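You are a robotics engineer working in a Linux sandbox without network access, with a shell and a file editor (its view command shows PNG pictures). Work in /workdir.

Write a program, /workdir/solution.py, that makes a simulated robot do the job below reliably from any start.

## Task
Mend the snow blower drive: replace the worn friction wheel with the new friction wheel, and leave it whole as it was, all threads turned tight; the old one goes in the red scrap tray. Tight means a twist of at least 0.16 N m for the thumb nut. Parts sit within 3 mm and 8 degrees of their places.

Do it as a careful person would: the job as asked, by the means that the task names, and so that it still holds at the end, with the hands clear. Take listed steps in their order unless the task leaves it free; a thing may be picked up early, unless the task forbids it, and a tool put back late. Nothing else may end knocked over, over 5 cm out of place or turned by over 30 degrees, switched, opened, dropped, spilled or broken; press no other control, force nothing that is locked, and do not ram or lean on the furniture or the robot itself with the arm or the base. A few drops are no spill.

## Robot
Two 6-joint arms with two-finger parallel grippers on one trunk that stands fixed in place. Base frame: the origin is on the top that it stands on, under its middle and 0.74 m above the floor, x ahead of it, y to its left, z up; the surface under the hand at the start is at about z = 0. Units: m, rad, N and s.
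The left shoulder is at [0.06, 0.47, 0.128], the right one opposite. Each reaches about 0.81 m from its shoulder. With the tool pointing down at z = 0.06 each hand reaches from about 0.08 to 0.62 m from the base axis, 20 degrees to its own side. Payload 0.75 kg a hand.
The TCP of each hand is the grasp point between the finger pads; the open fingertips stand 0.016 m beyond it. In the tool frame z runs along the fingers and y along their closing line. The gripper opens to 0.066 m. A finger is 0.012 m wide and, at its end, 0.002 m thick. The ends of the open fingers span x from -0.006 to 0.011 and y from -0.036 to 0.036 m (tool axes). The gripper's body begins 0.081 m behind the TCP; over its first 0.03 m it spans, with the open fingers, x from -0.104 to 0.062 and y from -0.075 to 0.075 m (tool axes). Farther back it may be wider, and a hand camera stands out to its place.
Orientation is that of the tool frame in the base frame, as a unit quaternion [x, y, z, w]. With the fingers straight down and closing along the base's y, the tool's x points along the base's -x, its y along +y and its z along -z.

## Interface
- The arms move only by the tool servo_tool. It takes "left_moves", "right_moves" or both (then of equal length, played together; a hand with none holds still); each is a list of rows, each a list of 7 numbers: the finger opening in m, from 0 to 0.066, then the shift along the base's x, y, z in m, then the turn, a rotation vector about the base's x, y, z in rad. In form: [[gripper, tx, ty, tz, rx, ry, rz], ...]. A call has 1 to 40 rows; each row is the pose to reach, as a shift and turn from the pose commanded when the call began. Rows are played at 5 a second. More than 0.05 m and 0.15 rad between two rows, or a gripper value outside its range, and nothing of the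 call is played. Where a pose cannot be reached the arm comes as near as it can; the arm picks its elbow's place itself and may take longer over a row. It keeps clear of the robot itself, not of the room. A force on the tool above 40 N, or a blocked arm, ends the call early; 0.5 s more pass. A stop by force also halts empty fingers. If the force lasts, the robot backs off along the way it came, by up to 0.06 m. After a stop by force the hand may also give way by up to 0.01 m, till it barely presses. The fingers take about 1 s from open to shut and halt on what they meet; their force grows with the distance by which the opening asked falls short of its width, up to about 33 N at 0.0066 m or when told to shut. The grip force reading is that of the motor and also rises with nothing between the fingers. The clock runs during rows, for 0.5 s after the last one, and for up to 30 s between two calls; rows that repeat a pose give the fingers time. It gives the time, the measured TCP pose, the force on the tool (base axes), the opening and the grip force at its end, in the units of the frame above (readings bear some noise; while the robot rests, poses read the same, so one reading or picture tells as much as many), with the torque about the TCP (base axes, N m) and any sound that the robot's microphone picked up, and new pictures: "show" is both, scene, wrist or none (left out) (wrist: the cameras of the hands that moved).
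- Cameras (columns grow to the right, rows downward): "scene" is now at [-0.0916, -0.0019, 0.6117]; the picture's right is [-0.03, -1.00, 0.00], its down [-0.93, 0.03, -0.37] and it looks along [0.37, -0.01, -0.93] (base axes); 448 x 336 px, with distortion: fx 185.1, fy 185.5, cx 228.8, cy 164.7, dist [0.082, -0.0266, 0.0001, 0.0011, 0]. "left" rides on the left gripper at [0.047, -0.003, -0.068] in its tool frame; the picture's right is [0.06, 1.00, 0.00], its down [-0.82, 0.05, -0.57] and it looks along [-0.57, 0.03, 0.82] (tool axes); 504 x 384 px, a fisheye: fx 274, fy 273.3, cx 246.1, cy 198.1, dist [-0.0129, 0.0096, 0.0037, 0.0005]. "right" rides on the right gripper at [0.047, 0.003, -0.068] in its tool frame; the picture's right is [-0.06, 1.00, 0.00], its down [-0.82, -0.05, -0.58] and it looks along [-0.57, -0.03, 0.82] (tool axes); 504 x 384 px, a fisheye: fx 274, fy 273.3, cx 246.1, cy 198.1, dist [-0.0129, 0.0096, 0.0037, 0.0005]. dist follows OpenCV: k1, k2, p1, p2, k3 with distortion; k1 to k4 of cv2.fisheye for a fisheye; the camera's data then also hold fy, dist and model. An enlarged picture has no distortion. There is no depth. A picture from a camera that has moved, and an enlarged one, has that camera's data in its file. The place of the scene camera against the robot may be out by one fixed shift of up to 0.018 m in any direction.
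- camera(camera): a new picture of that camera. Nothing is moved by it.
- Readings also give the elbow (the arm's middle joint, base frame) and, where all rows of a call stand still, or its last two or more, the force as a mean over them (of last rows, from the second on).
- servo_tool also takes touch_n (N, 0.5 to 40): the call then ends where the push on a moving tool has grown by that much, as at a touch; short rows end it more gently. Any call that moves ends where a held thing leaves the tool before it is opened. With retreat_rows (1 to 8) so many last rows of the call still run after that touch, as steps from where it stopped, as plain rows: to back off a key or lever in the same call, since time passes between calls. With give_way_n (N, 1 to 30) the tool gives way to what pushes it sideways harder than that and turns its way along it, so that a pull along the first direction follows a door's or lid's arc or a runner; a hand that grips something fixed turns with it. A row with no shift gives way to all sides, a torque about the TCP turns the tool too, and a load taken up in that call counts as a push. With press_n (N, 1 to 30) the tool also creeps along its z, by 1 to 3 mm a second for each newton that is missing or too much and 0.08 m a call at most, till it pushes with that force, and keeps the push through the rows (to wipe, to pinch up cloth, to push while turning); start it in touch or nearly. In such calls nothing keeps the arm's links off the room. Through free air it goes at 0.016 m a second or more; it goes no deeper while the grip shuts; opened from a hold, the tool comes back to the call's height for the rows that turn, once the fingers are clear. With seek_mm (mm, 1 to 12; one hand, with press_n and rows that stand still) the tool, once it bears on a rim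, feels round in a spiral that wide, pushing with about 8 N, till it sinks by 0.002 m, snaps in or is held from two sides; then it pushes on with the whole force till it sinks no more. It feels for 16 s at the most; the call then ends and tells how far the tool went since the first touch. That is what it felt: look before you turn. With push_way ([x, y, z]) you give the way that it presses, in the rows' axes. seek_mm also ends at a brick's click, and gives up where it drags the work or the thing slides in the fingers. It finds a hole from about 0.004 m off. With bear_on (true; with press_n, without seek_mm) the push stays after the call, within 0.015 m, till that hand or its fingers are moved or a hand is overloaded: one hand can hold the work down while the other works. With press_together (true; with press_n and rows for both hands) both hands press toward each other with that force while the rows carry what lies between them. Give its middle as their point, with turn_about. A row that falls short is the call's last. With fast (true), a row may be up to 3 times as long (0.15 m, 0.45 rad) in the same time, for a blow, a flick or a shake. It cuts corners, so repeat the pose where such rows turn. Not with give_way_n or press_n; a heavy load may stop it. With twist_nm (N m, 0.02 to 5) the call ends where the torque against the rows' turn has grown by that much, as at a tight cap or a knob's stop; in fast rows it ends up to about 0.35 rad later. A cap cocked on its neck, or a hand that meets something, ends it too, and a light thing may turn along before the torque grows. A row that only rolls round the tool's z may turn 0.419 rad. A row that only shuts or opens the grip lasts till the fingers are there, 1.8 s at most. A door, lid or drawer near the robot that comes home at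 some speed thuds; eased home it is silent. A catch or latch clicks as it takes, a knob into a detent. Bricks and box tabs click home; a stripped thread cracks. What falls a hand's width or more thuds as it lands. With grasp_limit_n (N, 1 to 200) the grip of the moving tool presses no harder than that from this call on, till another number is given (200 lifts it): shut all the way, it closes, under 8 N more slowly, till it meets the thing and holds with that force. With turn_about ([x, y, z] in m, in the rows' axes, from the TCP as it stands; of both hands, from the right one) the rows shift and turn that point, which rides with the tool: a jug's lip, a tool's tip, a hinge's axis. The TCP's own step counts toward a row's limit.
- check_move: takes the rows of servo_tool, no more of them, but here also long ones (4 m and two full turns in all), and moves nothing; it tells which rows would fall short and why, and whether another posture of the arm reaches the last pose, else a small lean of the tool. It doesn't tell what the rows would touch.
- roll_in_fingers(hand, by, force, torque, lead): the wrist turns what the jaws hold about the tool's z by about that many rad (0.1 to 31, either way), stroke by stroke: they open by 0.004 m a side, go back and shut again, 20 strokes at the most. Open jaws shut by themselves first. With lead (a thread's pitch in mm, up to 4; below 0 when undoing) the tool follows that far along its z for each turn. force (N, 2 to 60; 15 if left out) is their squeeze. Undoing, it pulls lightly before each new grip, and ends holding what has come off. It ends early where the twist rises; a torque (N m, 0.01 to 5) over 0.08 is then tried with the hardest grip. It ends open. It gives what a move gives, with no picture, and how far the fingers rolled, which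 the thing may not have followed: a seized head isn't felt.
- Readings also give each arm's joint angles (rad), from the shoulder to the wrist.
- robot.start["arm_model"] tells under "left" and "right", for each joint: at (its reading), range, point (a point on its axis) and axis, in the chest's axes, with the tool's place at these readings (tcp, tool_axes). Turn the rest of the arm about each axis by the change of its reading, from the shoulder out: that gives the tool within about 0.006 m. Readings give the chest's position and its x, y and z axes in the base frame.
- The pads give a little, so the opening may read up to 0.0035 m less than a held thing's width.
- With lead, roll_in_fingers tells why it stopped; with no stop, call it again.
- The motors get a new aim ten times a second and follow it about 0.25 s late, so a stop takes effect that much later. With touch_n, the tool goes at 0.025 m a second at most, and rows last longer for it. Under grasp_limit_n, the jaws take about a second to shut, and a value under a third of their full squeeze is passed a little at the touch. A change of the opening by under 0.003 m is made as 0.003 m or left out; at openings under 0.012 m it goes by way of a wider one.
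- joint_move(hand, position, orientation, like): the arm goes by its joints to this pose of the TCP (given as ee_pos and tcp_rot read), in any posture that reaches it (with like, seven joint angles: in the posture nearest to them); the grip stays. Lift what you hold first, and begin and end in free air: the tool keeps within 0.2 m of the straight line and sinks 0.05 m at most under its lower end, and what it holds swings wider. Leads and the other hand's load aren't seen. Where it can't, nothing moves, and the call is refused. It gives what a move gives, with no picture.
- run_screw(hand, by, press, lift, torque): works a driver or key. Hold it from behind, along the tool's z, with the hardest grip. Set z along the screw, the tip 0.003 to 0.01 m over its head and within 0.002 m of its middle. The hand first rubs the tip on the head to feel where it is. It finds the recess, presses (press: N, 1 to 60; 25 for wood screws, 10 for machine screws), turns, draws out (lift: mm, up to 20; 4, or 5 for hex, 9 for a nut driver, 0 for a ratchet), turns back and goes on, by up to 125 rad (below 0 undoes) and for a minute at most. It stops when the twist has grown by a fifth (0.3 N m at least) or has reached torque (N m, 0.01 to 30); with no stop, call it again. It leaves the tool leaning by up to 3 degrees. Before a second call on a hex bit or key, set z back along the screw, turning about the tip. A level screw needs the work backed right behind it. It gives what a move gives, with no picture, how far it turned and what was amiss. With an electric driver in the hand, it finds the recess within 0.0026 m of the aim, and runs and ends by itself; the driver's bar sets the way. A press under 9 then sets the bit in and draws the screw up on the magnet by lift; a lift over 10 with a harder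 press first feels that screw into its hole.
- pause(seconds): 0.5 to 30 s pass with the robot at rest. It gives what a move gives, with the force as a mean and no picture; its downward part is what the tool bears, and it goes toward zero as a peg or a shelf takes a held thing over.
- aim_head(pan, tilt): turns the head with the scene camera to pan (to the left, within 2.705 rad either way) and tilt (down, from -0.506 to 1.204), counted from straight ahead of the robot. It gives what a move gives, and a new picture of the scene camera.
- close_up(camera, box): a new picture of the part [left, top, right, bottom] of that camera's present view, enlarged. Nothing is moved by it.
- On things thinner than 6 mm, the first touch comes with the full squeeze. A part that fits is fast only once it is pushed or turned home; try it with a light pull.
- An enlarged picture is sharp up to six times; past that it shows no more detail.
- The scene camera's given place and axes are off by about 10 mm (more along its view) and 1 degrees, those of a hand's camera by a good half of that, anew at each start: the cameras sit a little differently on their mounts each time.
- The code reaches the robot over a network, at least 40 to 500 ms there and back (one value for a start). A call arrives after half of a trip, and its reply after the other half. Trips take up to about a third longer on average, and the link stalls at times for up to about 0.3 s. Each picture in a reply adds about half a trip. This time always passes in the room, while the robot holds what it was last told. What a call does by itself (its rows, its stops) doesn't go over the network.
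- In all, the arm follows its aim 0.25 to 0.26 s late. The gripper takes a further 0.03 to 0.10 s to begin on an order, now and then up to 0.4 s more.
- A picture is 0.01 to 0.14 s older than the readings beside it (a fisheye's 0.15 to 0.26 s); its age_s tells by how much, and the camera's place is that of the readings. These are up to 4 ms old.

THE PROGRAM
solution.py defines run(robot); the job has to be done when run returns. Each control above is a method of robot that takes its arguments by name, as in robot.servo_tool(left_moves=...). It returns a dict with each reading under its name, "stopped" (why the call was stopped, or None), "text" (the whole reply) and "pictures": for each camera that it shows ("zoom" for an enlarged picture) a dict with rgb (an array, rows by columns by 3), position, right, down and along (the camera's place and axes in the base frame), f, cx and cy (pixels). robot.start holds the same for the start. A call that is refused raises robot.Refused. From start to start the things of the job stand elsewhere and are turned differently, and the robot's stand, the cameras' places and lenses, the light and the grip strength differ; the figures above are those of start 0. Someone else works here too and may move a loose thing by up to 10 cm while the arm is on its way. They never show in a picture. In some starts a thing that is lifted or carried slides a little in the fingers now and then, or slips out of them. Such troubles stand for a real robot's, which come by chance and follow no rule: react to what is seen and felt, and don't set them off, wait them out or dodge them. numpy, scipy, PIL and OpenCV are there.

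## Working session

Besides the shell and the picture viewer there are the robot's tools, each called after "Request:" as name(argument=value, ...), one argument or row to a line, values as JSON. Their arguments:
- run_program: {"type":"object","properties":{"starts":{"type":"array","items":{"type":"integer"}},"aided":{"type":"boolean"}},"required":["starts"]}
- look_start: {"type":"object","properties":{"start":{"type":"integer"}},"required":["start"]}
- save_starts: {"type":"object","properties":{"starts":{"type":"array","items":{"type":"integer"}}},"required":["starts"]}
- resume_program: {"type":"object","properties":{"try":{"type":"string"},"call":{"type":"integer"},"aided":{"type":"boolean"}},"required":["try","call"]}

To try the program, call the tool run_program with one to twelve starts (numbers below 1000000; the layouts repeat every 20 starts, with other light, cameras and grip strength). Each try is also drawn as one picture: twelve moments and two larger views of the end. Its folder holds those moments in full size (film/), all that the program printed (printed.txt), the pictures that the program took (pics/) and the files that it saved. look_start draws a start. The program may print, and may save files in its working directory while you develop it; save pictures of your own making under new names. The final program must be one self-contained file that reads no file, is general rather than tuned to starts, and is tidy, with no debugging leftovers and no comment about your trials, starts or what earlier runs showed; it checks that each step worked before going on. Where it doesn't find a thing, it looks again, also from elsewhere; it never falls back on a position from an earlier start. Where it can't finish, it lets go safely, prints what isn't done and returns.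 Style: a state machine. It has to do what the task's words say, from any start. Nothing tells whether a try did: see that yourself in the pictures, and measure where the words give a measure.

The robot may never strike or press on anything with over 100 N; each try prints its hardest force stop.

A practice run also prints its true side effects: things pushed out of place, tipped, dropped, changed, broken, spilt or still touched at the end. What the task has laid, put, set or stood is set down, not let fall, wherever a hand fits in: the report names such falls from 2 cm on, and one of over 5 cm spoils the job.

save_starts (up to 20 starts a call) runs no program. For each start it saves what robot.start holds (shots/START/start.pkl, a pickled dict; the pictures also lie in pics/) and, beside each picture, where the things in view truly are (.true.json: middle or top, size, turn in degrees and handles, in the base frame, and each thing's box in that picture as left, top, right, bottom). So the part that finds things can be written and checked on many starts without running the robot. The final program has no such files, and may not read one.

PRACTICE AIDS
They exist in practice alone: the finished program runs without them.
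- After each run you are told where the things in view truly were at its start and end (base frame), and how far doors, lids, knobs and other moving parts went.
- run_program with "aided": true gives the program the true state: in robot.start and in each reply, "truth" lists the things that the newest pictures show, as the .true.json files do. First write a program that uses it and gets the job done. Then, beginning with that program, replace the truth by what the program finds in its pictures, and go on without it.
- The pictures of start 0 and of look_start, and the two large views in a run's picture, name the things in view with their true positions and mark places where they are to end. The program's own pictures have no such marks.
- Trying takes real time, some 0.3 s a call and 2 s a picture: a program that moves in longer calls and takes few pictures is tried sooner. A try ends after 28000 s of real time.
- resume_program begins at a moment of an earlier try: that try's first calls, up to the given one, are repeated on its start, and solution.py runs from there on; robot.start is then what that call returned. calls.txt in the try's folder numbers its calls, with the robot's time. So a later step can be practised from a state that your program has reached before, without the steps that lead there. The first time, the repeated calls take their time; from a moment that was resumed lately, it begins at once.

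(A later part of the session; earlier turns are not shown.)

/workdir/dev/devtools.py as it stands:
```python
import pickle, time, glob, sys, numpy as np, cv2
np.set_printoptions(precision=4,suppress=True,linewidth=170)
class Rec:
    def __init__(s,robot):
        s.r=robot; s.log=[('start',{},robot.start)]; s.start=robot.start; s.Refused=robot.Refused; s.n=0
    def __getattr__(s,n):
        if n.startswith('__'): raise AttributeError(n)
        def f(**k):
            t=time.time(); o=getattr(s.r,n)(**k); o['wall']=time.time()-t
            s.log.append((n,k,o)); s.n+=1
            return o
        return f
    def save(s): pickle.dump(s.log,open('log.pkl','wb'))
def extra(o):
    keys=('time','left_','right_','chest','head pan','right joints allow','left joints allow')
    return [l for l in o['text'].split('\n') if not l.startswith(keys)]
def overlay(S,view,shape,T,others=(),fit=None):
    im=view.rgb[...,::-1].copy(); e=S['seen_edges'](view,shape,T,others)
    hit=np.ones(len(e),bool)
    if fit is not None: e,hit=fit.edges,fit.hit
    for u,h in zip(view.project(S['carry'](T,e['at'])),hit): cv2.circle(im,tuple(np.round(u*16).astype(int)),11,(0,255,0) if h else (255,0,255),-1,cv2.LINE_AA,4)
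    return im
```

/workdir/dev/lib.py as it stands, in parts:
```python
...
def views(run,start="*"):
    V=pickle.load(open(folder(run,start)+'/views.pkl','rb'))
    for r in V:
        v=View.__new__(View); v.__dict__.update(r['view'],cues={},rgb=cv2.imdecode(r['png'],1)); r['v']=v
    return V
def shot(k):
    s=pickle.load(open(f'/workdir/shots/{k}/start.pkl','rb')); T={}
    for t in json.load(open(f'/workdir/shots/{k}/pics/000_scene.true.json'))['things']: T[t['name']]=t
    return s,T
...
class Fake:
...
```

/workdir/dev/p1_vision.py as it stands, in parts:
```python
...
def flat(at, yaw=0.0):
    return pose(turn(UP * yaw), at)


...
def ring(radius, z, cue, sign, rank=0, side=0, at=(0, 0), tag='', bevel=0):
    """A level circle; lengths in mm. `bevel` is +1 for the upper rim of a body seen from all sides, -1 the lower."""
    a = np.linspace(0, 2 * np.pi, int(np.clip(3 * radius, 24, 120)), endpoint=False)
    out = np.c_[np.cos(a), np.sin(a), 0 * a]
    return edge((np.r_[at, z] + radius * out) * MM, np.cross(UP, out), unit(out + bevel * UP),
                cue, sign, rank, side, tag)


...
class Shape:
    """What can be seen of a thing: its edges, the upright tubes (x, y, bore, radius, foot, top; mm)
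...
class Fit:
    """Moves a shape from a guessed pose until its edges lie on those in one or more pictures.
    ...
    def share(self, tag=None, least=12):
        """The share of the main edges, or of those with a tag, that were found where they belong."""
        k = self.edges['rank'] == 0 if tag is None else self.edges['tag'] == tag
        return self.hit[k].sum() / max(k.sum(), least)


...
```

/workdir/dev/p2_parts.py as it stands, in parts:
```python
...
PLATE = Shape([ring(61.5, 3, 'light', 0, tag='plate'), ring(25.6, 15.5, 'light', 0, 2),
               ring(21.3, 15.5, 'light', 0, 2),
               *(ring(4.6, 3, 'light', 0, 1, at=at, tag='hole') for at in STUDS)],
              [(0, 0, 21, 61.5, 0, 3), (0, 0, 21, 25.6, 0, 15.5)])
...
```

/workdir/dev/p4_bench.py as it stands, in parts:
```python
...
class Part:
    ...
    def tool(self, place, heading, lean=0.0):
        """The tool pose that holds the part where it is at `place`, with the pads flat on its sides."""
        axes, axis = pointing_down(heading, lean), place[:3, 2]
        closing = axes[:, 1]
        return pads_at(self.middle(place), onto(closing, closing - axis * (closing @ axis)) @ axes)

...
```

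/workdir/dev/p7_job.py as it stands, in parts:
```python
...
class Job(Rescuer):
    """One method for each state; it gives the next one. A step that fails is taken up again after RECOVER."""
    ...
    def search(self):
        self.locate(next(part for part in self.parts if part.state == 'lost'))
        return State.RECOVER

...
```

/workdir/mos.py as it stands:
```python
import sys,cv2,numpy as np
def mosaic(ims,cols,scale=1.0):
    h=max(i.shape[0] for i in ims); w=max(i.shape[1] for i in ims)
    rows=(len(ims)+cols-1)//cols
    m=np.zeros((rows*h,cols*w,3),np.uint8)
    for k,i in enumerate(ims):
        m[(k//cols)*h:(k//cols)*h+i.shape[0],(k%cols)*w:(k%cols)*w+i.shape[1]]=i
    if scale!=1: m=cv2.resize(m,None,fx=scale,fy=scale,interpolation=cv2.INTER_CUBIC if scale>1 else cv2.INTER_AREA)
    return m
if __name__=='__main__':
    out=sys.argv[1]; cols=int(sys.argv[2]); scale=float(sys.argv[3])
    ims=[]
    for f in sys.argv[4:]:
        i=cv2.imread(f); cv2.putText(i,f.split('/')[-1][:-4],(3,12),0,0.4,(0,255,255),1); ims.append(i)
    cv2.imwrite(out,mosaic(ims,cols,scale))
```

```bash
cd /workdir/dev; cat p6_rescue.py; cat p7_job.py; cat dev_tail.py
```

```text
# ---------------------------------------------------------------- parts that have slipped or fallen

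LEANS = (-32 * DEG, 52 * DEG)
PICK_LEAN = -30 * DEG
RED, BLUE = (0, 1), (2, 0)


def patches(view, colour, z):
    """Where on the level z the picture shows patches of a colour that are about as large as a small part."""
    more, less = np.moveaxis(cv2.GaussianBlur(view.rgb.astype(np.float32), (0, 0), 0.8)[..., colour], -1, 0)
    mask = (more - less > 0.27 * (more + less + 20)).astype(np.uint8)
    _, _, stats, centres = cv2.connectedComponentsWithStats(mask)
    points = view.on_level(np.nan_to_num(centres), z)
    size = np.sqrt(stats[:, cv2.CC_STAT_AREA]) * norm(points - view.place[:3, 3]) / view.f[0]
    return points[(size > 0.008) & (size < 0.036)]


def all_round(T, count):
    return [flat((0, 0, 0), yaw) @ T for yaw in np.arange(count) * 2 * np.pi / count]


def rests(part):
    """The ways in which a part may come to rest after a fall."""
    if part.shape is NUT:
        return [np.eye(4), NUT_ON_HEAD, *all_round(NUT_ON_SIDE, 18)]
    tilts = np.array([25, 45] if part.shape is BEARING else [12, 24]) * DEG
    propped = [pose(turn((0, tilt, 0)), part.radius * np.sin(tilt) * UP) for tilt in tilts]
    return [np.eye(4), *(T for way in propped for T in all_round(way, 9))]


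class Rescuer(Fitter):
    """Finds lost parts however they lie, and stands them upright at a free place."""

    def fit_anyhow(self, hand, view, part, guesses):
        """The pose, at any tilt, of a part that lies about as one of the first guesses says; None if it does not."""
        twins = [other.middle(self.seat(other) if other.state == 'fitted' else other.pose) for other in self.parts
                 if other is not part and other.shape is part.shape and other.state != 'lost']
        guesses = [T for T in guesses if all(norm(part.middle(T) - twin) > 0.024 for twin in twins)]
        fits = [Fit(view, part.loose, T, [0.004, 0.004, 0.004, 0.08, 0.08, 0.01], T @ flat(part.grip * UP),
                    others=[(self.drive_shape(), self.drive)]) for T in guesses[:12]]
        fit = max(fits, key=lambda fit: fit.share(least=36), default=None)
        note('any', hand, view, fit, part)
        return fit.pose if fit and fit.share(least=36) > part.least + 0.05 else None

    def restings(self, view, part, centre, span):
        """The poses, likeliest first, in which a part may rest on the level of a point and within `span` of it."""
        if part.radius < 0.05:
            spots = patches(view, RED if part in self.nuts else BLUE, centre[2] + 0.016) - 0.016 * UP
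        else:
            spots = [T[:3, 3] for _, T in search(view, part.loose, flat(centre), span, part.step)]
        found = [search(view, part.loose, flat(spot) @ rest, 5 * part.step, part.step, count=1)[0]
                 for spot in spots if norm(spot - centre) < span for rest in rests(part)]
        return [T for _, T in sorted(found, key=lambda found: -found[0]) if self.room[1][cell(T[:3, 3])] > 0]

    def find_on_drive(self, hand, part):
        """Looks for a part on the shaft or its stud, upright or cocked, then on top of the drive and beside it."""
        small, middle = part.radius < 0.05, self.drive[:3, 3]
        view = self.look_at(hand, middle + 0.07 * UP, 0.11)
        if small:
            self.sight_drive(hand, view)
        seat = self.drive @ flat(part.seat)
        perches = [moved(seat, z * UP) for z in (0, THREAD, 0.02)]
        perches += [seat @ T for T in all_round(pose(turn((0, 22 * DEG, 0)), 0.009 * UP), 9) if small]
        place = self.fit_anyhow(hand, view, part, perches)
        for centre, span in ((middle + 0.058 * UP, 0.075), (middle, 0.25)):
            if place is None:
                place = self.fit_anyhow(hand, view, part, self.restings(view, part, centre, span))
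        return place

    def find_on_table(self, part, point):
        """Looks for a part round a point of the table, if a hand can safely get over it."""
        hand = min(self.hands, key=lambda hand: norm(hand.shoulder - point) - 0.1 * (hand is self.busy))
        if self.room[1][cell(point)] < 0.08 or hand.spare(pose(pointing_down(0), point + 0.17 * UP)) < -0.07:
            return None
        view = self.look_at(hand, point, 0.17)
        return self.fit_anyhow(hand, view, part, self.restings(view, part, point, 0.3))

    def locate(self, part):
        """Looks for a lost part at its last place, then round about, and takes in how it lies."""
        last = part.middle(part.pose) * (1, 1, 0)
        near_drive = norm(last - self.drive[:3, 3]) < 0.1
        place = self.find_on_drive(self.busy, part) if near_drive else None
        for offset, _ in around(0.15)[1 if near_drive else 0:]:
            if place is None:
                place = self.find_on_table(part, last + offset)
        if place is None:
            raise Trouble(f'the {part.name} is not to be found')
        shift = part.middle(place) - part.middle(self.drive @ flat(part.seat))
        upright = tilt_of(place) < (14 if part in self.nuts else 7) * DEG
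        part.state, part.pose = 'astray', place
        if upright and norm(shift[:2]) < 0.004:
            part.state = 'fitted'
            part.raised = np.clip(shift[2], 0, THREAD) if part in self.nuts else shift[2] * (shift[2] > 0.005)
        elif upright and place[2, 3] < 0.015:
            part.state, part.pose = 'lying', level(place, TRAY_FLOOR * (norm((place - self.tray)[:2, 3]) < 0.09))
        note('found', part, place)

    def reach_for(self, part):
        """The hand, heading and lean for a part that lies astray; at best they let it be stood upright at once."""
        def cost(way):
            hand, tool = way[0], part.tool(part.pose, *way[1:])
            lean, righting = lean_to_right(inverse(tool)), lean_to_right(inverse(tool) @ part.pose)
            if abs(tool[2, 1]) > 0.2 or not LEANS[0] < lean < LEANS[1]:
                return np.inf
            return (self.strain(hand, part, tool, 0.06) + 2 * abs(lean) + 10 * abs(tool[2, 1])
                    + 3 * abs(righting) + 4 * (not LEANS[0] < righting < LEANS[1]))

        best = min(((hand, heading, share * PICK_LEAN) for hand in self.hands for heading in HEADINGS
                    for share in (0, 0.5, -0.5, 1, -1, -1.5)), key=cost)
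        note('reach', part, best, cost(best))
        if not np.isfinite(cost(best)):
            part.lose(part.pose)
            raise Trouble(f'the {part.name} lies out of reach')
        return best

    def pick_up(self, part):
        """Takes hold of a part that lies astray; gives the hand."""
        hand, heading, lean = self.reach_for(part)
        heading = heading_of(part.tool(part.pose, heading, lean))
        hand.opening = part.opening
        for height, span in ((0.06, 0.025), (0.03, 0.006)):
            self.travel(hand, moved(part.tool(part.pose, heading, lean), height * UP))
            view = hand.look()
            place = self.fit_anyhow(hand, view, part, [T for _, T in search(view, part.loose, part.pose, span, part.step)])
            if place is None:
                part.lose(part.pose)
                raise Trouble(f'the {part.name} is not where it was')
            part.pose = place
        tool = part.tool(part.pose, heading, lean)
        hand.go(hand.eased(moved(tool, 0.026 * UP)))
        hand.approach(moved(tool, 0.018 * UP))
        if hand.lower(moved(tool, -0.001 * UP)):
            hand.shift(0.002 * UP)
        self.clasp(hand, part, part.pose)
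        hand.rise(hand.height + 0.03, step=0.006)
        return hand

    def put_aside(self, hand):
        """Sets what is held down at a free place by feel: upright if the tool can lean so far, else on its side
        and turned so that the next grasp can right it. It has to be looked for afterwards."""
        part = hand.held
        righting = lean_to_right(part.grasp)
        upright = LEANS[0] < righting < LEANS[1] or part not in self.nuts
        lean = np.clip(righting - np.sign(righting) * TOPPLED * (not upright), *LEANS)

        def cost(way):
            point, heading = way
            poses = [(heading, lean)] + [(heading + np.pi * (righting < 0), PICK_LEAN)] * (not upright)
            return sum(self.strain(hand, part, pads_at(point, pointing_down(*axes))) for axes in poses)

        height = part.grip if upright else part.radius
        ways = [(place[:3, 3] + height * UP, heading)
                for place in self.free_spot(hand, part) or part.refuge for heading in HEADINGS]
        if not ways:
            raise Trouble(f'there is no room for the {part.name}')
        point, heading = min(ways, key=cost)
        tool = pads_at(point, pointing_down(heading, lean))
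        note('aside', part, point, heading / DEG, lean / DEG, cost((point, heading)))
        self.travel(hand, moved(tool, 0.045 * UP))
        self.let_down(hand, moved(hand.tool, -0.075 * UP))

    def let_down(self, hand, target):
        """Lowers what is held toward a tool pose until it bears on something, and lets go."""
        part = hand.held
        if not hand.lower(target):
            raise Trouble(f'the {part.name} does not come to rest')
        place = hand.tool @ part.grasp
        self.release(hand, 'lost')
        part.lose(place)
        hand.rise(hand.height + 0.05)


# ---------------------------------------------------------------- the state machine

class State(Enum):
    SURVEY = 'find the drive, the new wheel and the tray'
    PULL_BEARING = 'pull the bearing off'
    UNDO_NUTS = 'take the thumb nuts off'
    LIFT_PLATE = 'lift the clamp plate off'
    SCRAP_WHEEL = 'put the worn wheel in the scrap tray'
    FIT_WHEEL = 'put the new wheel on'
    FIT_PLATE = 'put the clamp plate on'
    SCREW_NUTS = 'screw the thumb nuts on tight'
    FIT_BEARING = 'put the bearing on'
    PUSH_BEARING = 'push the bearing home'
    INSPECT = 'check the whole'
    RECOVER = 'get the hand clear'
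    SEARCH = 'find a lost part'
    RETRIEVE = 'pick up a fallen part'
    GIVE_UP = 'give up'
    DONE = 'done'


STEPS = list(State)[:list(State).index(State.RECOVER)]
MOST_FAILURES, MOST_SEARCHES, MOST_RETRIEVALS = 6, 3, 8


class Job(Rescuer):
    """One method for each state; it gives the next one. A step that fails is taken up again after RECOVER."""

    def __init__(self, robot):
        super().__init__(robot)
        self.step, self.failures, self.retrievals = State.SURVEY, Counter(), Counter()

    def run(self):
        state = self.step
        while state is not State.DONE:
            if state in STEPS:
                self.step = state
            note('state', self, state)
            try:
                state = getattr(self, state.name.lower())()
            except Trouble as trouble:
                print(f'While trying to {state.value}: {trouble}.')
                note('trouble', self)
                self.failures[state] += 1
                most = MOST_SEARCHES if state is State.SEARCH else MOST_FAILURES
                state = State.RECOVER if self.failures[state] < most else State.GIVE_UP

    # the steps of the job

    def survey(self):
        for hand in self.hands:
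            for ahead in (0.0, 0.05, 0.1):
                self.rest(hand, ahead)
                if hand.calibrate():
                    break
            else:
                raise Trouble(f'the {hand.side} camera does not show its fingers')
        self.drive = self.scan(self.drive_shape(), 0.004, np.arange(0, 120, 15) * DEG, 0.45, 'drive')
        for hand in self.hands:
            hand.known_errors.clear()
        for hand in sorted(self.hands, key=lambda hand: norm(hand.shoulder - self.drive[:3, 3])):
            self.meet_drive(hand)
        self.use(None)
        self.scan_tray()
        self.new.pose = self.scan(NEW, 0.006, [0.0], 0.6, 'new wheel')
        self.map_room()
        return State.PULL_BEARING

    def pull_bearing(self):
        if self.bearing.state == 'fitted':
            self.take_off(self.bearing)
        return State.UNDO_NUTS

    def undo_nuts(self):
        for nut in self.nuts:
            if nut.state == 'fitted':
                self.park(self.unscrew(nut))
                return State.UNDO_NUTS
        return State.LIFT_PLATE

    def lift_plate(self):
        if self.plate.state == 'fitted':
            self.take_off(self.plate)
        return State.SCRAP_WHEEL

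    def scrap_wheel(self):
        if self.worn.state != 'scrapped':
            self.scrap(self.worn)
        return State.FIT_WHEEL

    def fit_wheel(self):
        if self.new.state != 'fitted' or self.new.raised:
            self.mount_disc(self.new)
        return State.FIT_PLATE

    def fit_plate(self):
        if self.plate.state != 'fitted' or self.plate.raised:
            self.mount_disc(self.plate)
        return State.SCREW_NUTS

    def screw_nuts(self):
        for nut in self.nuts:
            if nut.state == 'lying':
                self.place_nut(nut)
                return State.SCREW_NUTS
            if not nut.tight:
                self.screw(nut)
                return State.SCREW_NUTS
        return State.FIT_BEARING

    def fit_bearing(self):
        if self.bearing.state != 'fitted' or self.bearing.raised:
            self.slip_on(self.bearing)
        return State.PUSH_BEARING

    def push_bearing(self):
        if self.bearing.state != 'fitted' or self.bearing.raised:
            return State.FIT_BEARING
        if not self.bearing.tight:
            self.push_home(self.bearing)
        return State.INSPECT

    def inspect(self):
        small = [self.bearing, *self.nuts]
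        if self.worn.state != 'scrapped' or not all(part.tight for part in small):
            return State.SCRAP_WHEEL
        view = self.sight_drive(self.busy, self.look_at(self.busy, self.drive[:3, 3] + 0.09 * UP, 0.09))
        for part in small:
            self.confirm(part, view)
        hand = min(self.hands, key=lambda hand: norm(hand.shoulder - self.tray[:3, 3]))
        self.check_scrapped(hand, self.worn)
        self.use(None)
        print('The new friction wheel is on, the drive is whole and tight, and the worn wheel is in the scrap tray.')
        return State.DONE

    # trouble

    def recover(self):
        hand = self.busy
        if hand:
            hand.ease_off()
            hand.grip(hand.opening if hand.held or hand.opening else hand.width + 0.01)
            if hand.held or hand.height > 0.06:
                hand.rise(CLEAR + 0.02)
            if hand.held:
                self.put_aside(hand)
        states = [part.state for part in self.parts]
        return State.SEARCH if 'lost' in states else State.RETRIEVE if 'astray' in states else self.step

    def search(self):
        self.locate(next(part for part in self.parts if part.state == 'lost'))
        return State.RECOVER

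    def retrieve(self):
        part = next(part for part in self.parts if part.state == 'astray')
        self.retrievals[part] += 1
        if self.retrievals[part] > MOST_RETRIEVALS:
            return State.GIVE_UP
        self.put_aside(self.pick_up(part))
        return State.RECOVER

    def give_up(self):
        for hand in sorted(self.hands, key=lambda hand: hand is not self.busy):
            with suppress(Trouble):
                if hand.held:
                    self.put_aside(hand)
            with suppress(Trouble):
                if hand.held:
                    self.let_down(hand, moved(hand.tool, -UP * (hand.height + 0.02)))
            with suppress(Trouble):
                hand.grip(max(hand.opening, hand.width + 0.01))
                self.rest(hand)
        print('Not done:', '; '.join(step.value for step in STEPS[STEPS.index(self.step):]) + '.')
        return State.DONE


def run(robot):
    Job(robot).run()


import sys, pickle, glob, traceback, time
sys.path.insert(0, '/workdir/dev')
from devtools import Rec, extra
np.set_printoptions(precision=4, suppress=True, linewidth=200)
U6 = np.array([1e3, 1e3, 1e3, 57.3, 57.3, 57.3])
NOTES = open('notes.txt', 'w')
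DEV = dict(seq=[], r=None, base=0, views=[], job=None)
TRUE = {'bearing': 'ball bearing', 'thumb nut': 'thumb nut', 'clamp plate': 'clamp plate', 'worn wheel': 'worn friction wheel', 'new wheel': 'new friction wheel'}
def _truth(name, near=None):
    t = [(x['centre'], x['yaw'], x['tilt']) for x in DEV['job'].link.last.get('truth', []) if x['name'] == TRUE[name]]
    if near is not None and t: t = [min(t, key=lambda x: norm(np.array(x[0][:2]) - near[:2]))]
    return t
def _r(v, k=1): return str(np.round(v, k).tolist()).replace(' ', '')
def _st(h):
    L = h.link.last
    return f"F{_r(h.read('wrist_force'))} T{_r(h.read('torque'),2)} w{h.width*1e3:.1f} {(L['stopped'] or '').replace('stopped in ', '').replace('the force on the tool changed by as much as was asked', 'TOUCH').split(';')[0][:70]} {[l[:90] for l in extra(L) if not l.startswith(('stopped', 'taken'))] or ''}"
def _flat(o):
    if isinstance(o, Part): return ('@part', DEV['job'].parts.index(o))
    if isinstance(o, Hand): return ('@hand', DEV['job'].hands.index(o))
    if isinstance(o, State): return ('@state', o.name)
    if isinstance(o, View): return ('@view', {k: v for k, v in o.__dict__.items() if k != 'cues'})
    return o
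def _dump(job, state):
    d = lambda o, skip: {k: _flat(v) for k, v in o.__dict__.items() if k not in skip and not callable(v)}
    return dict(job=d(job, ('link', 'hands', 'parts', 'nuts', 'failures', 'retrievals')), hands=[d(h, ('link',)) for h in job.hands], parts=[d(p, ('shape', 'loose')) for p in job.parts],
                last={k: v for k, v in job.link.last.items() if k != 'pictures'}, state=state.name)
def _restore(job, st):
    def un(v):
        if isinstance(v, tuple) and len(v) == 2 and isinstance(v[0], str):
            if v[0] == '@view':
                o = View.__new__(View); o.__dict__.update(v[1], cues={}); return o
            return {'@part': job.parts, '@hand': job.hands, '@state': State}[v[0]][v[1]]
        return v
    keep = ('radius', 'width', 'grip', 'opening', 'tag', 'holes', 'least', 'step', 'gripper', 'loose')
    for o, d in [(job, st['job'])] + list(zip(job.hands, st['hands'])) + [(p, {k: v for k, v in d.items() if k not in keep}) for p, d in zip(job.parts, st['parts'])]:
        o.__dict__.update({k: un(v) for k, v in d.items()})
def note(kind, *a):
    n = DEV['r'].n + DEV['base']; job = DEV['job']; p = lambda *x: print(n, kind, *x, file=NOTES, flush=True)
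    if kind == 'state':
        p(f'=== {a[1].name} t={job.link.last["time"]:.0f} wall={time.time()-DEV["t0"]:.0f}'); DEV['seq'].append(f'{n}:{a[1].name[:11]}'); pickle.dump(_dump(job, a[1]), open(f'state_{n}.pkl', 'wb'))
    elif kind == 'trouble':
        p(sys.exc_info()[1])
        print('   ', n, '<'.join(f.name for f in traceback.extract_tb(sys.exc_info()[2])[:1:-1])); p('#', _st(job.busy or job.hands[0]))
        p([(x['name'][:9], x['centre'], x['tilt']) for x in job.link.last.get('truth', []) if 'centre' in x and x['name'] in TRUE.values()])
    elif kind in ('drive', 'meet', 'see', 'holes', 'tray', 'held', 'any'):
        h, v, f = a[:3]; rec = dict(n=n, kind=kind, view={k: x for k, x in v.__dict__.items() if k not in ('cues', 'rgb')}, png=cv2.imencode('.png', v.rgb)[1], side=h.side,
                                    states=[(q.state, q.raised) for q in job.parts], drive=job.drive, part=job.parts.index(a[3]) if len(a) > 3 else None)
        if f is not None:
            rec.update(pose=f.pose, edges=f.edges, hit=f.hit, guess=f.place(np.zeros(6)))
            tags = ' '.join(f'{t}:{f.share(t):.2f}' for t in sorted(set(f.edges['tag'])) if t)
            more = ''
            if kind == 'held':
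                G = inverse(v.tool) @ f.pose; more = f"pad{_r((carry(G, a[3].grip*UP)-PAD)*1e3)} axis{_r(G[:2,2]*57.3)}"
            if kind in ('see', 'holes'): more = f"at{_r(f.pose[:3,3]*1e3)} yaw{yaw_of(f.pose)/DEG:.1f} {_truth(a[3].name, f.pose[:3,3])}"
            if kind == 'any': more = f"n{(f.edges['rank']==0).sum()} mid{_r(a[3].middle(f.pose)*1e3)} tilt{tilt_of(f.pose)/DEG:.0f} dir{np.arctan2(f.pose[1,2],f.pose[0,2])/DEG:.0f} {_truth(a[3].name, f.pose[:3,3])}"
            if kind in ('drive', 'meet'): more = f"err{_r(h.error*U6)} z{h.height*1e3:.0f} hd{heading_of(h.tool)/DEG:.0f}"
            p(h.side[0], f'{f.share():.2f}', tags, 'x' + _r(f.x * U6), more)
        else: p('none')
        DEV['views'].append(rec)
    elif kind == 'go':
        m = difference(a[1], a[0].tool) * U6
        if norm(m * (1, 1, .5, 0, 0, 0)) > 20 or VERBOSE: p(a[0].side[0], _r(a[1][:3, 3] * 1e3, 0), 'miss', _r(m), _st(a[0]))
    elif kind == 'lower' or kind == 'approach':
        if VERBOSE or kind == 'lower': p(_r(a[0].miss(a[1])[:2] * -1e3), _r(difference(a[0].tool, a[1])[2:] * U6[2:]), 'u%.1f' % (a[0].underside * 1e3) if a[0].held else '', _st(a[0]))
    elif kind == 'pull': p('%.1f' % ((a[0].height - a[1]) * 1e3), _st(a[0]), _truth('thumb nut', a[0].tool[:3, 3]))
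    elif kind == 'twist': p('%.2f left %.0f' % (a[0].twist, a[1] / DEG), _st(a[0]), _truth('thumb nut', a[0].tool[:3, 3]))
    elif kind == 'sag': p(_r(a[1] * 57.3), _r(a[0].sag * 57.3))
    elif kind == 'scan': p(a[0], round(a[1], 2), _r(a[2][:2, 3], 3))
    elif kind == 'plan':
        c, h, end, t0, t1 = a[2]; p(a[0].name, h.side, f'lean {a[1]/DEG:.0f} cost {c:.1f} hd {heading_of(t0)/DEG:.0f}->{heading_of(t1)/DEG:.0f} end', _r(end[:3, 3], 3))
    elif kind in ('clasp', 'release'): p(a[1].name, _r(a[0].tool[:3, 3] * 1e3), _st(a[0]), _truth(a[1].name, a[0].tool[:3, 3]))
    elif kind == 'feel': p('underside %.1f rim %.1f floor %.1f' % (a[0].underside * 1e3, a[1] * 1e3, a[2] * 1e3), _r(a[3][:2] * 1e3), round(a[4] / DEG, 1), _truth(a[0].held.name, a[0].tool[:3, 3]))
    elif kind == 'stroke': p('%.2f' % (a[1].raised * 1e3), 'miss', _r(a[2] * 2 * U6), 'hd %.0f' % (heading_of(a[0].tool) / DEG), _st(a[0]), _truth('thumb nut', a[0].tool[:3, 3]))
    elif kind == 'confirm': p(a[0].name, '%.2f' % a[1].share(), _r((a[1].pose - a[2])[:3, 3] * 1e3))
    elif kind == 'found': p(a[0].name, a[0].state, _r(a[0].middle(a[1]) * 1e3), 'tilt %.0f raised %.1f' % (tilt_of(a[1]) / DEG, a[0].raised * 1e3), _truth(a[0].name, a[1][:3, 3]))
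    elif kind == 'reach': p(a[0].name, a[1][0].side, 'hd %.0f lean %.0f cost %.1f' % (a[1][1] / DEG, a[1][2] / DEG, a[2]))
    elif kind == 'aside': p(a[0].name, _r(a[1] * 1e3), 'hd %.0f lean %.0f cost %.1f' % a[2:])
    elif kind == 'press': p('z%.1f' % (a[0].height * 1e3), _st(a[0]), _truth('bearing'))
    else: p(*[_r(x, 4) if isinstance(x, np.ndarray) else x for x in a])
def run(robot):
    r = DEV['r'] = Rec(robot); DEV['t0'] = time.time(); st = None
    if RESUME:
        st = pickle.load(open(f'/workdir/runs/{RESUME[0]:03d}_start{RESUME[1]}/state_{RESUME[2]}.pkl', 'rb')); DEV['base'] = RESUME[2]
        r.start = {**st['last'], **r.start}
    job = DEV['job'] = Job(r)
    try:
        if st: _restore(job, st)
        if 'experiment' in globals(): experiment(job)
        elif st: job.run() if State[st['state']] in STEPS else _go_on(job)
        else: job.run()
    finally:
        for _, _, o in r.log:
            if o is not r.log[0][2] and 'scene' not in o.get('pictures', {}): o['pictures'] = {}
        print(*DEV['seq'], 'wall %.0f' % (time.time() - DEV['t0'])); r.save(); pickle.dump(DEV['views'], open('views.pkl', 'wb'))
def _go_on(job):
    step = job.step; job.step = State.RECOVER; orig = job.recover
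    def first():
        job.step = step; job.recover = orig; return orig()
    job.recover = first; job.run()
```

```bash
cd /workdir/dev; cat lib.py; cat sv.py; cat n.sh; ls ../runs | tail -40; grep -h " see .*plate:" ../runs/0{24,27,37}*/notes.txt | awk '{print $4}' | sort -n | head -20 | tr '\n' ' '
```

```text
import sys,pickle,json,glob,time; sys.path.insert(0,'/workdir'); sys.path.insert(0,'/workdir/dev')
from mos import mosaic
def note(*a): pass
for _f in ('p1_vision.py','p2_parts.py','p3_hand.py','p4_bench.py','p5_job.py','p6_rescue.py','p7_job.py'): exec(compile(open('/workdir/dev/'+_f).read(),_f,'exec'))
np.set_printoptions(precision=4,suppress=True,linewidth=170)
def folder(run,start="*"): return glob.glob(f'/workdir/runs/{run:03d}_start{start}')[0]
def load(run,start="*"): return pickle.load(open(folder(run,start)+'/log.pkl','rb'))
def views(run,start="*"):
    V=pickle.load(open(folder(run,start)+'/views.pkl','rb'))
    for r in V:
        v=View.__new__(View); v.__dict__.update(r['view'],cues={},rgb=cv2.imdecode(r['png'],1)); r['v']=v
    return V
def shot(k):
    s=pickle.load(open(f'/workdir/shots/{k}/start.pkl','rb')); T={}
    for t in json.load(open(f'/workdir/shots/{k}/pics/000_scene.true.json'))['things']: T[t['name']]=t
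    return s,T
def dots(view,e,hit,T,im=None):
    im=view.rgb[...,::-1].copy() if im is None else im
    for u,h in zip(view.project(carry(T,e['at'])),hit): cv2.circle(im,tuple(np.round(np.clip(u,-999,999)*16).astype(int)),10,(0,255,0) if h else (255,0,255),-1,cv2.LINE_AA,4)
    return im
def draw(view,fit=None,shape=None,T=None,im=None):
    if fit is not None: return dots(view,fit.edges,fit.hit,fit.pose,im)
    e=seen_edges(view,shape,T); return dots(view,e,np.ones(len(e),bool),T,im)
def label(im,t): cv2.putText(im,str(t),(3,12),0,0.45,(0,255,255),1); return im
def save(ims,cols,scale=1): cv2.imwrite('/workdir/pics/m.png',mosaic(ims,cols,scale))
U6=np.array([1e3,1e3,1e3,57.3,57.3,57.3])
class Fake:
    Refused=Exception
    def __init__(s,st): s.start=st
_J=[]
def shape_of(r):
    if not _J: _J.append(Job(Fake(shot(0)[0])))
    j=_J[0]
    for q,(s,ra) in zip(j.parts,r['states']): q.state,q.raised=s,ra
    if r['kind'] in('drive','meet'): return j.drive_shape()
    if r['kind']=='tray': return TRAY
    s=j.parts[r['part']].shape
    return s.without('hole') if r['kind']=='see' else s
# sv.py cols scale run:start:n[,n...] ...   overlays of the fits
from lib import *
import os
if os.path.exists('/workdir/pics/m.png'): os.remove('/workdir/pics/m.png')
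ims=[]
for a in sys.argv[3:]:
    run,st,ns=a.split(':'); V=views(int(run),st)
    for n in ns.split(','):
        raw=n.endswith('r'); n=n.rstrip('r')
        sel=[V[int(n)]] if n.startswith('-') else [r for r in V if r['n']==int(n)]
        for r in sel[-1:] if raw else sel:
            im=dots(r['v'],r['edges'],r['hit'],r['pose']) if 'pose' in r and not raw else r['v'].rgb[...,::-1].copy()
            ims.append(label(im,f"{st} {r['n']} {r['kind']}"))
save(ims,int(sys.argv[1]),float(sys.argv[2]))
#!/bin/bash
d=$(ls -d /workdir/runs/* | tail -1); [ -n "$1" ] && d=$(ls -d /workdir/runs/$1); echo $d
grep -E "${2:-DROP|any|found|reach|aside|trouble [a-z]|clasp|confirm}" $d/notes.txt | sed -E 's/F\[.*T\[[^]]*\]//; s/thumb nut/nut/; s/ (foot|post|nut|bearing):/ /g' | cut -c1-${3:-200}
018_start4
019_start4
020_start4
021_start4
022_start0
022_start1
022_start2
022_start3
022_start5
022_start8
023_start0
024_start1
024_start10
024_start11
024_start12
024_start13
024_start14
024_start15
024_start16
024_start4
024_start6
024_start7
024_start9
025_start11
026_start4
027_start13
027_start15
027_start17
027_start18
027_start19
028_start4
029_start4
030_start4
031_start4
032_start4
033_start4
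034_start4
035_start4
036_start17
037_start17
0.52 0.54 0.56 0.59 0.59 0.60 0.65 0.69 0.70 0.70 0.71 0.71 0.71 0.71 0.72 0.72 0.72 0.73 0.74 0.75 
```

```bash
cd /workdir/dev; cat > t14.py <<'E'
from lib import *
j=Job(Fake(shot(0)[0]))
P=Shape([ring(61.5, 3, 'light', 0, tag='plate'), ring(25.6, 15.5, 'light', 0, 2,tag='collar'), ring(21.3, 15.5, 'light', 0, 2,tag='collar')],PLATE.tubes)
good=[];bad=[]
for f in sorted(glob.glob('/workdir/runs/02[47]_*')+glob.glob('/workdir/runs/037_*')):
    run,st=int(f.split('/')[-1][:3]),f.split('start')[-1]
    V=views(run,st); k=0
    for r in V:
        if r['kind']=='see' and r['part']==4 and 'pose' in r:
            v=r['v']; v.place=r['view']['place']
            fit=Fit(v,P,r['pose'],[0.006,0.006,0.003,.03,.03,.02])
            good.append((fit.share(),fit.share('collar'),fit.hit.mean()))
        elif r['kind'] in('see','tray') and r['part']!=4 and r['states'][4][0]=='fitted':
            k+=1
            if k%3: continue
            v=r['v']; g=flat(v.tool[:3,3]*(1,1,0))
            for _,T in search(v,P,g,0.13,j.plate.step,count=3):
                fit=Fit(v,P,T,[0.006,0.006,0.003,.03,.03,.02]); bad.append((fit.share(),fit.share('collar'),fit.hit.mean() if len(fit.hit) else 0,run,int(st),r['n']))
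good=np.array(good);bad=np.array(bad)
print(len(good),len(bad)); print(good[np.argsort(good[:,0])[:12]]); print(good[np.argsort(good[:,1])[:8]]); print(bad[np.argsort(-bad[:,0])[:20]]);print(bad[np.argsort(-bad[:,0]-bad[:,1])[:12]])
E
time python3 t14.py
```

```text
67 264
[[0.5244 0.9353 0.7828]
 [0.5385 0.     0.5   ]
 [0.561  0.8633 0.7511]
 [0.5814 0.8417 0.7422]
 [0.5854 0.8849 0.7738]
 [0.5979 0.9281 0.7924]
 [0.6436 0.9496 0.8208]
 [0.6863 0.9784 0.8548]
 [0.6961 0.9353 0.834 ]
 [0.7    0.8561 0.7948]
 [0.7071 0.964  0.8571]
 [0.708  0.8849 0.8056]]
[[0.5385 0.     0.5   ]
 [0.7531 0.3885 0.5227]
 [0.9355 0.6259 0.75  ]
 [0.931  0.6403 0.7522]
 [0.8515 0.6403 0.7292]
 [0.9307 0.6906 0.7917]
 [0.8182 0.7122 0.759 ]
 [0.9107 0.7122 0.8008]]
[[  0.8529   0.2923   0.4848  24.      14.     139.    ]
 [  0.6667   0.       0.6667  27.      18.     150.    ]
 [  0.6333   0.       0.6333  24.       4.     139.    ]
 [  0.6279   0.       0.6279  24.       6.     238.    ]
 [  0.619    0.       0.619   24.      14.     299.    ]
 [  0.5455   0.0673   0.2095  24.      12.     151.    ]
 [  0.5373   0.012    0.2467  24.      16.     224.    ]
 [  0.5205   0.1799   0.2972  24.      14.     139.    ]
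 [  0.4714   0.2353   0.3314  24.       7.     295.    ]
 [  0.4528   0.2308   0.3587  24.      10.     300.    ]
 [  0.4516   0.5072   0.4809  27.      19.     132.    ]
 [  0.4464   0.2632   0.354   27.      19.     483.    ]
 [  0.4407   0.1429   0.2957  24.      16.     224.    ]
 [  0.4359   0.0206   0.1397  24.       4.     806.    ]
 [  0.4194   0.       0.1361  27.      19.     295.    ]
 [  0.4107   0.0909   0.2523  24.      12.     234.    ]
 [  0.4074   0.0714   0.1908  27.      19.     132.    ]
 [  0.4048   0.       0.1111  27.      13.     835.    ]
 [  0.403    0.       0.36    27.      19.     215.    ]
 [  0.3976   0.2662   0.3153  27.      19.     295.    ]]
[[  0.8529   0.2923   0.4848  24.      14.     139.    ]
 [  0.4516   0.5072   0.4809  27.      19.     132.    ]
 [  0.3671   0.3942   0.3843  27.      19.     132.    ]
 [  0.4464   0.2632   0.354   27.      19.     483.    ]
 [  0.4714   0.2353   0.3314  24.       7.     295.    ]
 [  0.5205   0.1799   0.2972  24.      14.     139.    ]
 [  0.3226   0.3766   0.3525  27.      18.     150.    ]
 [  0.4528   0.2308   0.3587  24.      10.     300.    ]
 [  0.3667   0.3043   0.3333  24.      11.     132.    ]
 [  0.6667   0.       0.6667  27.      18.     150.    ]
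 [  0.2609   0.403    0.3547  24.      11.     132.    ]
 [  0.3976   0.2662   0.3153  27.      19.     295.    ]]
real	0m14.636s
user	0m14.374s
sys	0m0.450s
```

```bash
cd /workdir/dev; for t in plate: nut: bearing: worn: new:; do echo $t $(grep -h " held .*$t" ../runs/0{24,27}*/notes.txt | awk '{print $4}' | sort -n | head -12 | tr '\n' ' '); echo see $t $(grep -h " see .*$t" ../runs/0{24,27}*/notes.txt | awk '{print $4}' | sort -n | head -12 | tr '\n' ' '); done; echo drive $(grep -h " drive [rl] " ../runs/0{24,27}*/notes.txt | awk '{print $4}' | sort -n | head -22 | tr '\n' ' '); echo meet $(grep -h " meet [rl] " ../runs/0{24,27}*/notes.txt | awk '{print $4}' | sort -n | head -22 | tr '\n' ' ');  echo tray $(grep -h " tray [rl] " ../runs/0{24,27}*/notes.txt | awk '{print $4}' | sort -n | head -22 | tr '\n' ' '); grep -h " scan " ../runs/0{24,27}*/notes.txt | awk '{print $3, $(NF-1)}' | sort | awk '{a[$1]=a[$1]" "$2} END{for(k in a) print k, a[k]}'
```

```text
plate: 0.47 0.54 0.79 0.80 0.81 0.82 0.84 0.85 0.86 0.86 0.88 0.89
see plate: 0.54 0.56 0.59 0.60 0.65 0.69 0.70 0.71 0.71 0.71 0.72 0.72
nut: 0.45 0.50 0.52 0.68 0.72 0.76 0.79 0.79 0.82 0.82 0.83 0.86
see nut: 0.16 0.16 0.20 0.21 0.25 0.25 0.31 0.32 0.33 0.33 0.33 0.37
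bearing: 0.06 0.35 0.78 0.80 1.00 1.00 1.00 1.00 1.00 1.00 1.00 1.00
see bearing: 0.17 0.25 0.25 0.26 0.30 0.30 0.32 0.36 0.40 0.48 0.50 0.50
worn: 0.81 0.86 0.89 0.94 0.96 0.97 0.97 0.98 0.99 0.99 0.99 1.00
see worn: 0.99 0.99 0.99 0.99 1.00 1.00 1.00 1.00 1.00 1.00 1.00 1.00
new: 0.93 0.94 0.96 0.96 0.96 0.96 0.96 0.97 0.97 0.97 0.98 0.98
see new: 0.10 0.10 0.10 0.11 0.24 0.24 0.77 0.84 0.90 0.94 0.96 0.97
drive 0.70 0.70 0.82 0.88 0.89 0.90 0.90 0.91 0.91 0.91 0.91 0.91 0.91 0.92 0.92 0.92 0.92 0.92 0.93 0.93 0.93 0.93
meet 0.95 0.96 0.96 0.96 0.97 0.97 0.97 0.97 0.98 0.98 0.98 0.98 0.98 0.98 0.98 0.99 0.99 0.99 0.99 0.99 0.99 0.99
tray 1.00 1.00 1.00 1.00 1.00 1.00 1.00 1.00 1.00 1.00 1.00 1.00 1.00 1.00 1.00
scrap  0.8 0.84 0.92 0.93 0.94 0.95 0.97 0.98 0.98 0.98 0.99 0.99 0.99 0.99 0.99 1.0 1.0
new  0.87 0.87 0.9 0.92 0.92 0.94 0.94 0.94 0.95 0.96 0.96 0.97 0.98 0.98 0.99 0.99 0.99
drive  0.58 0.64 0.66 0.66 0.66 0.74 0.74 0.74 0.76 0.76 0.76 0.76 0.78 0.79 0.8 0.8 0.86
```

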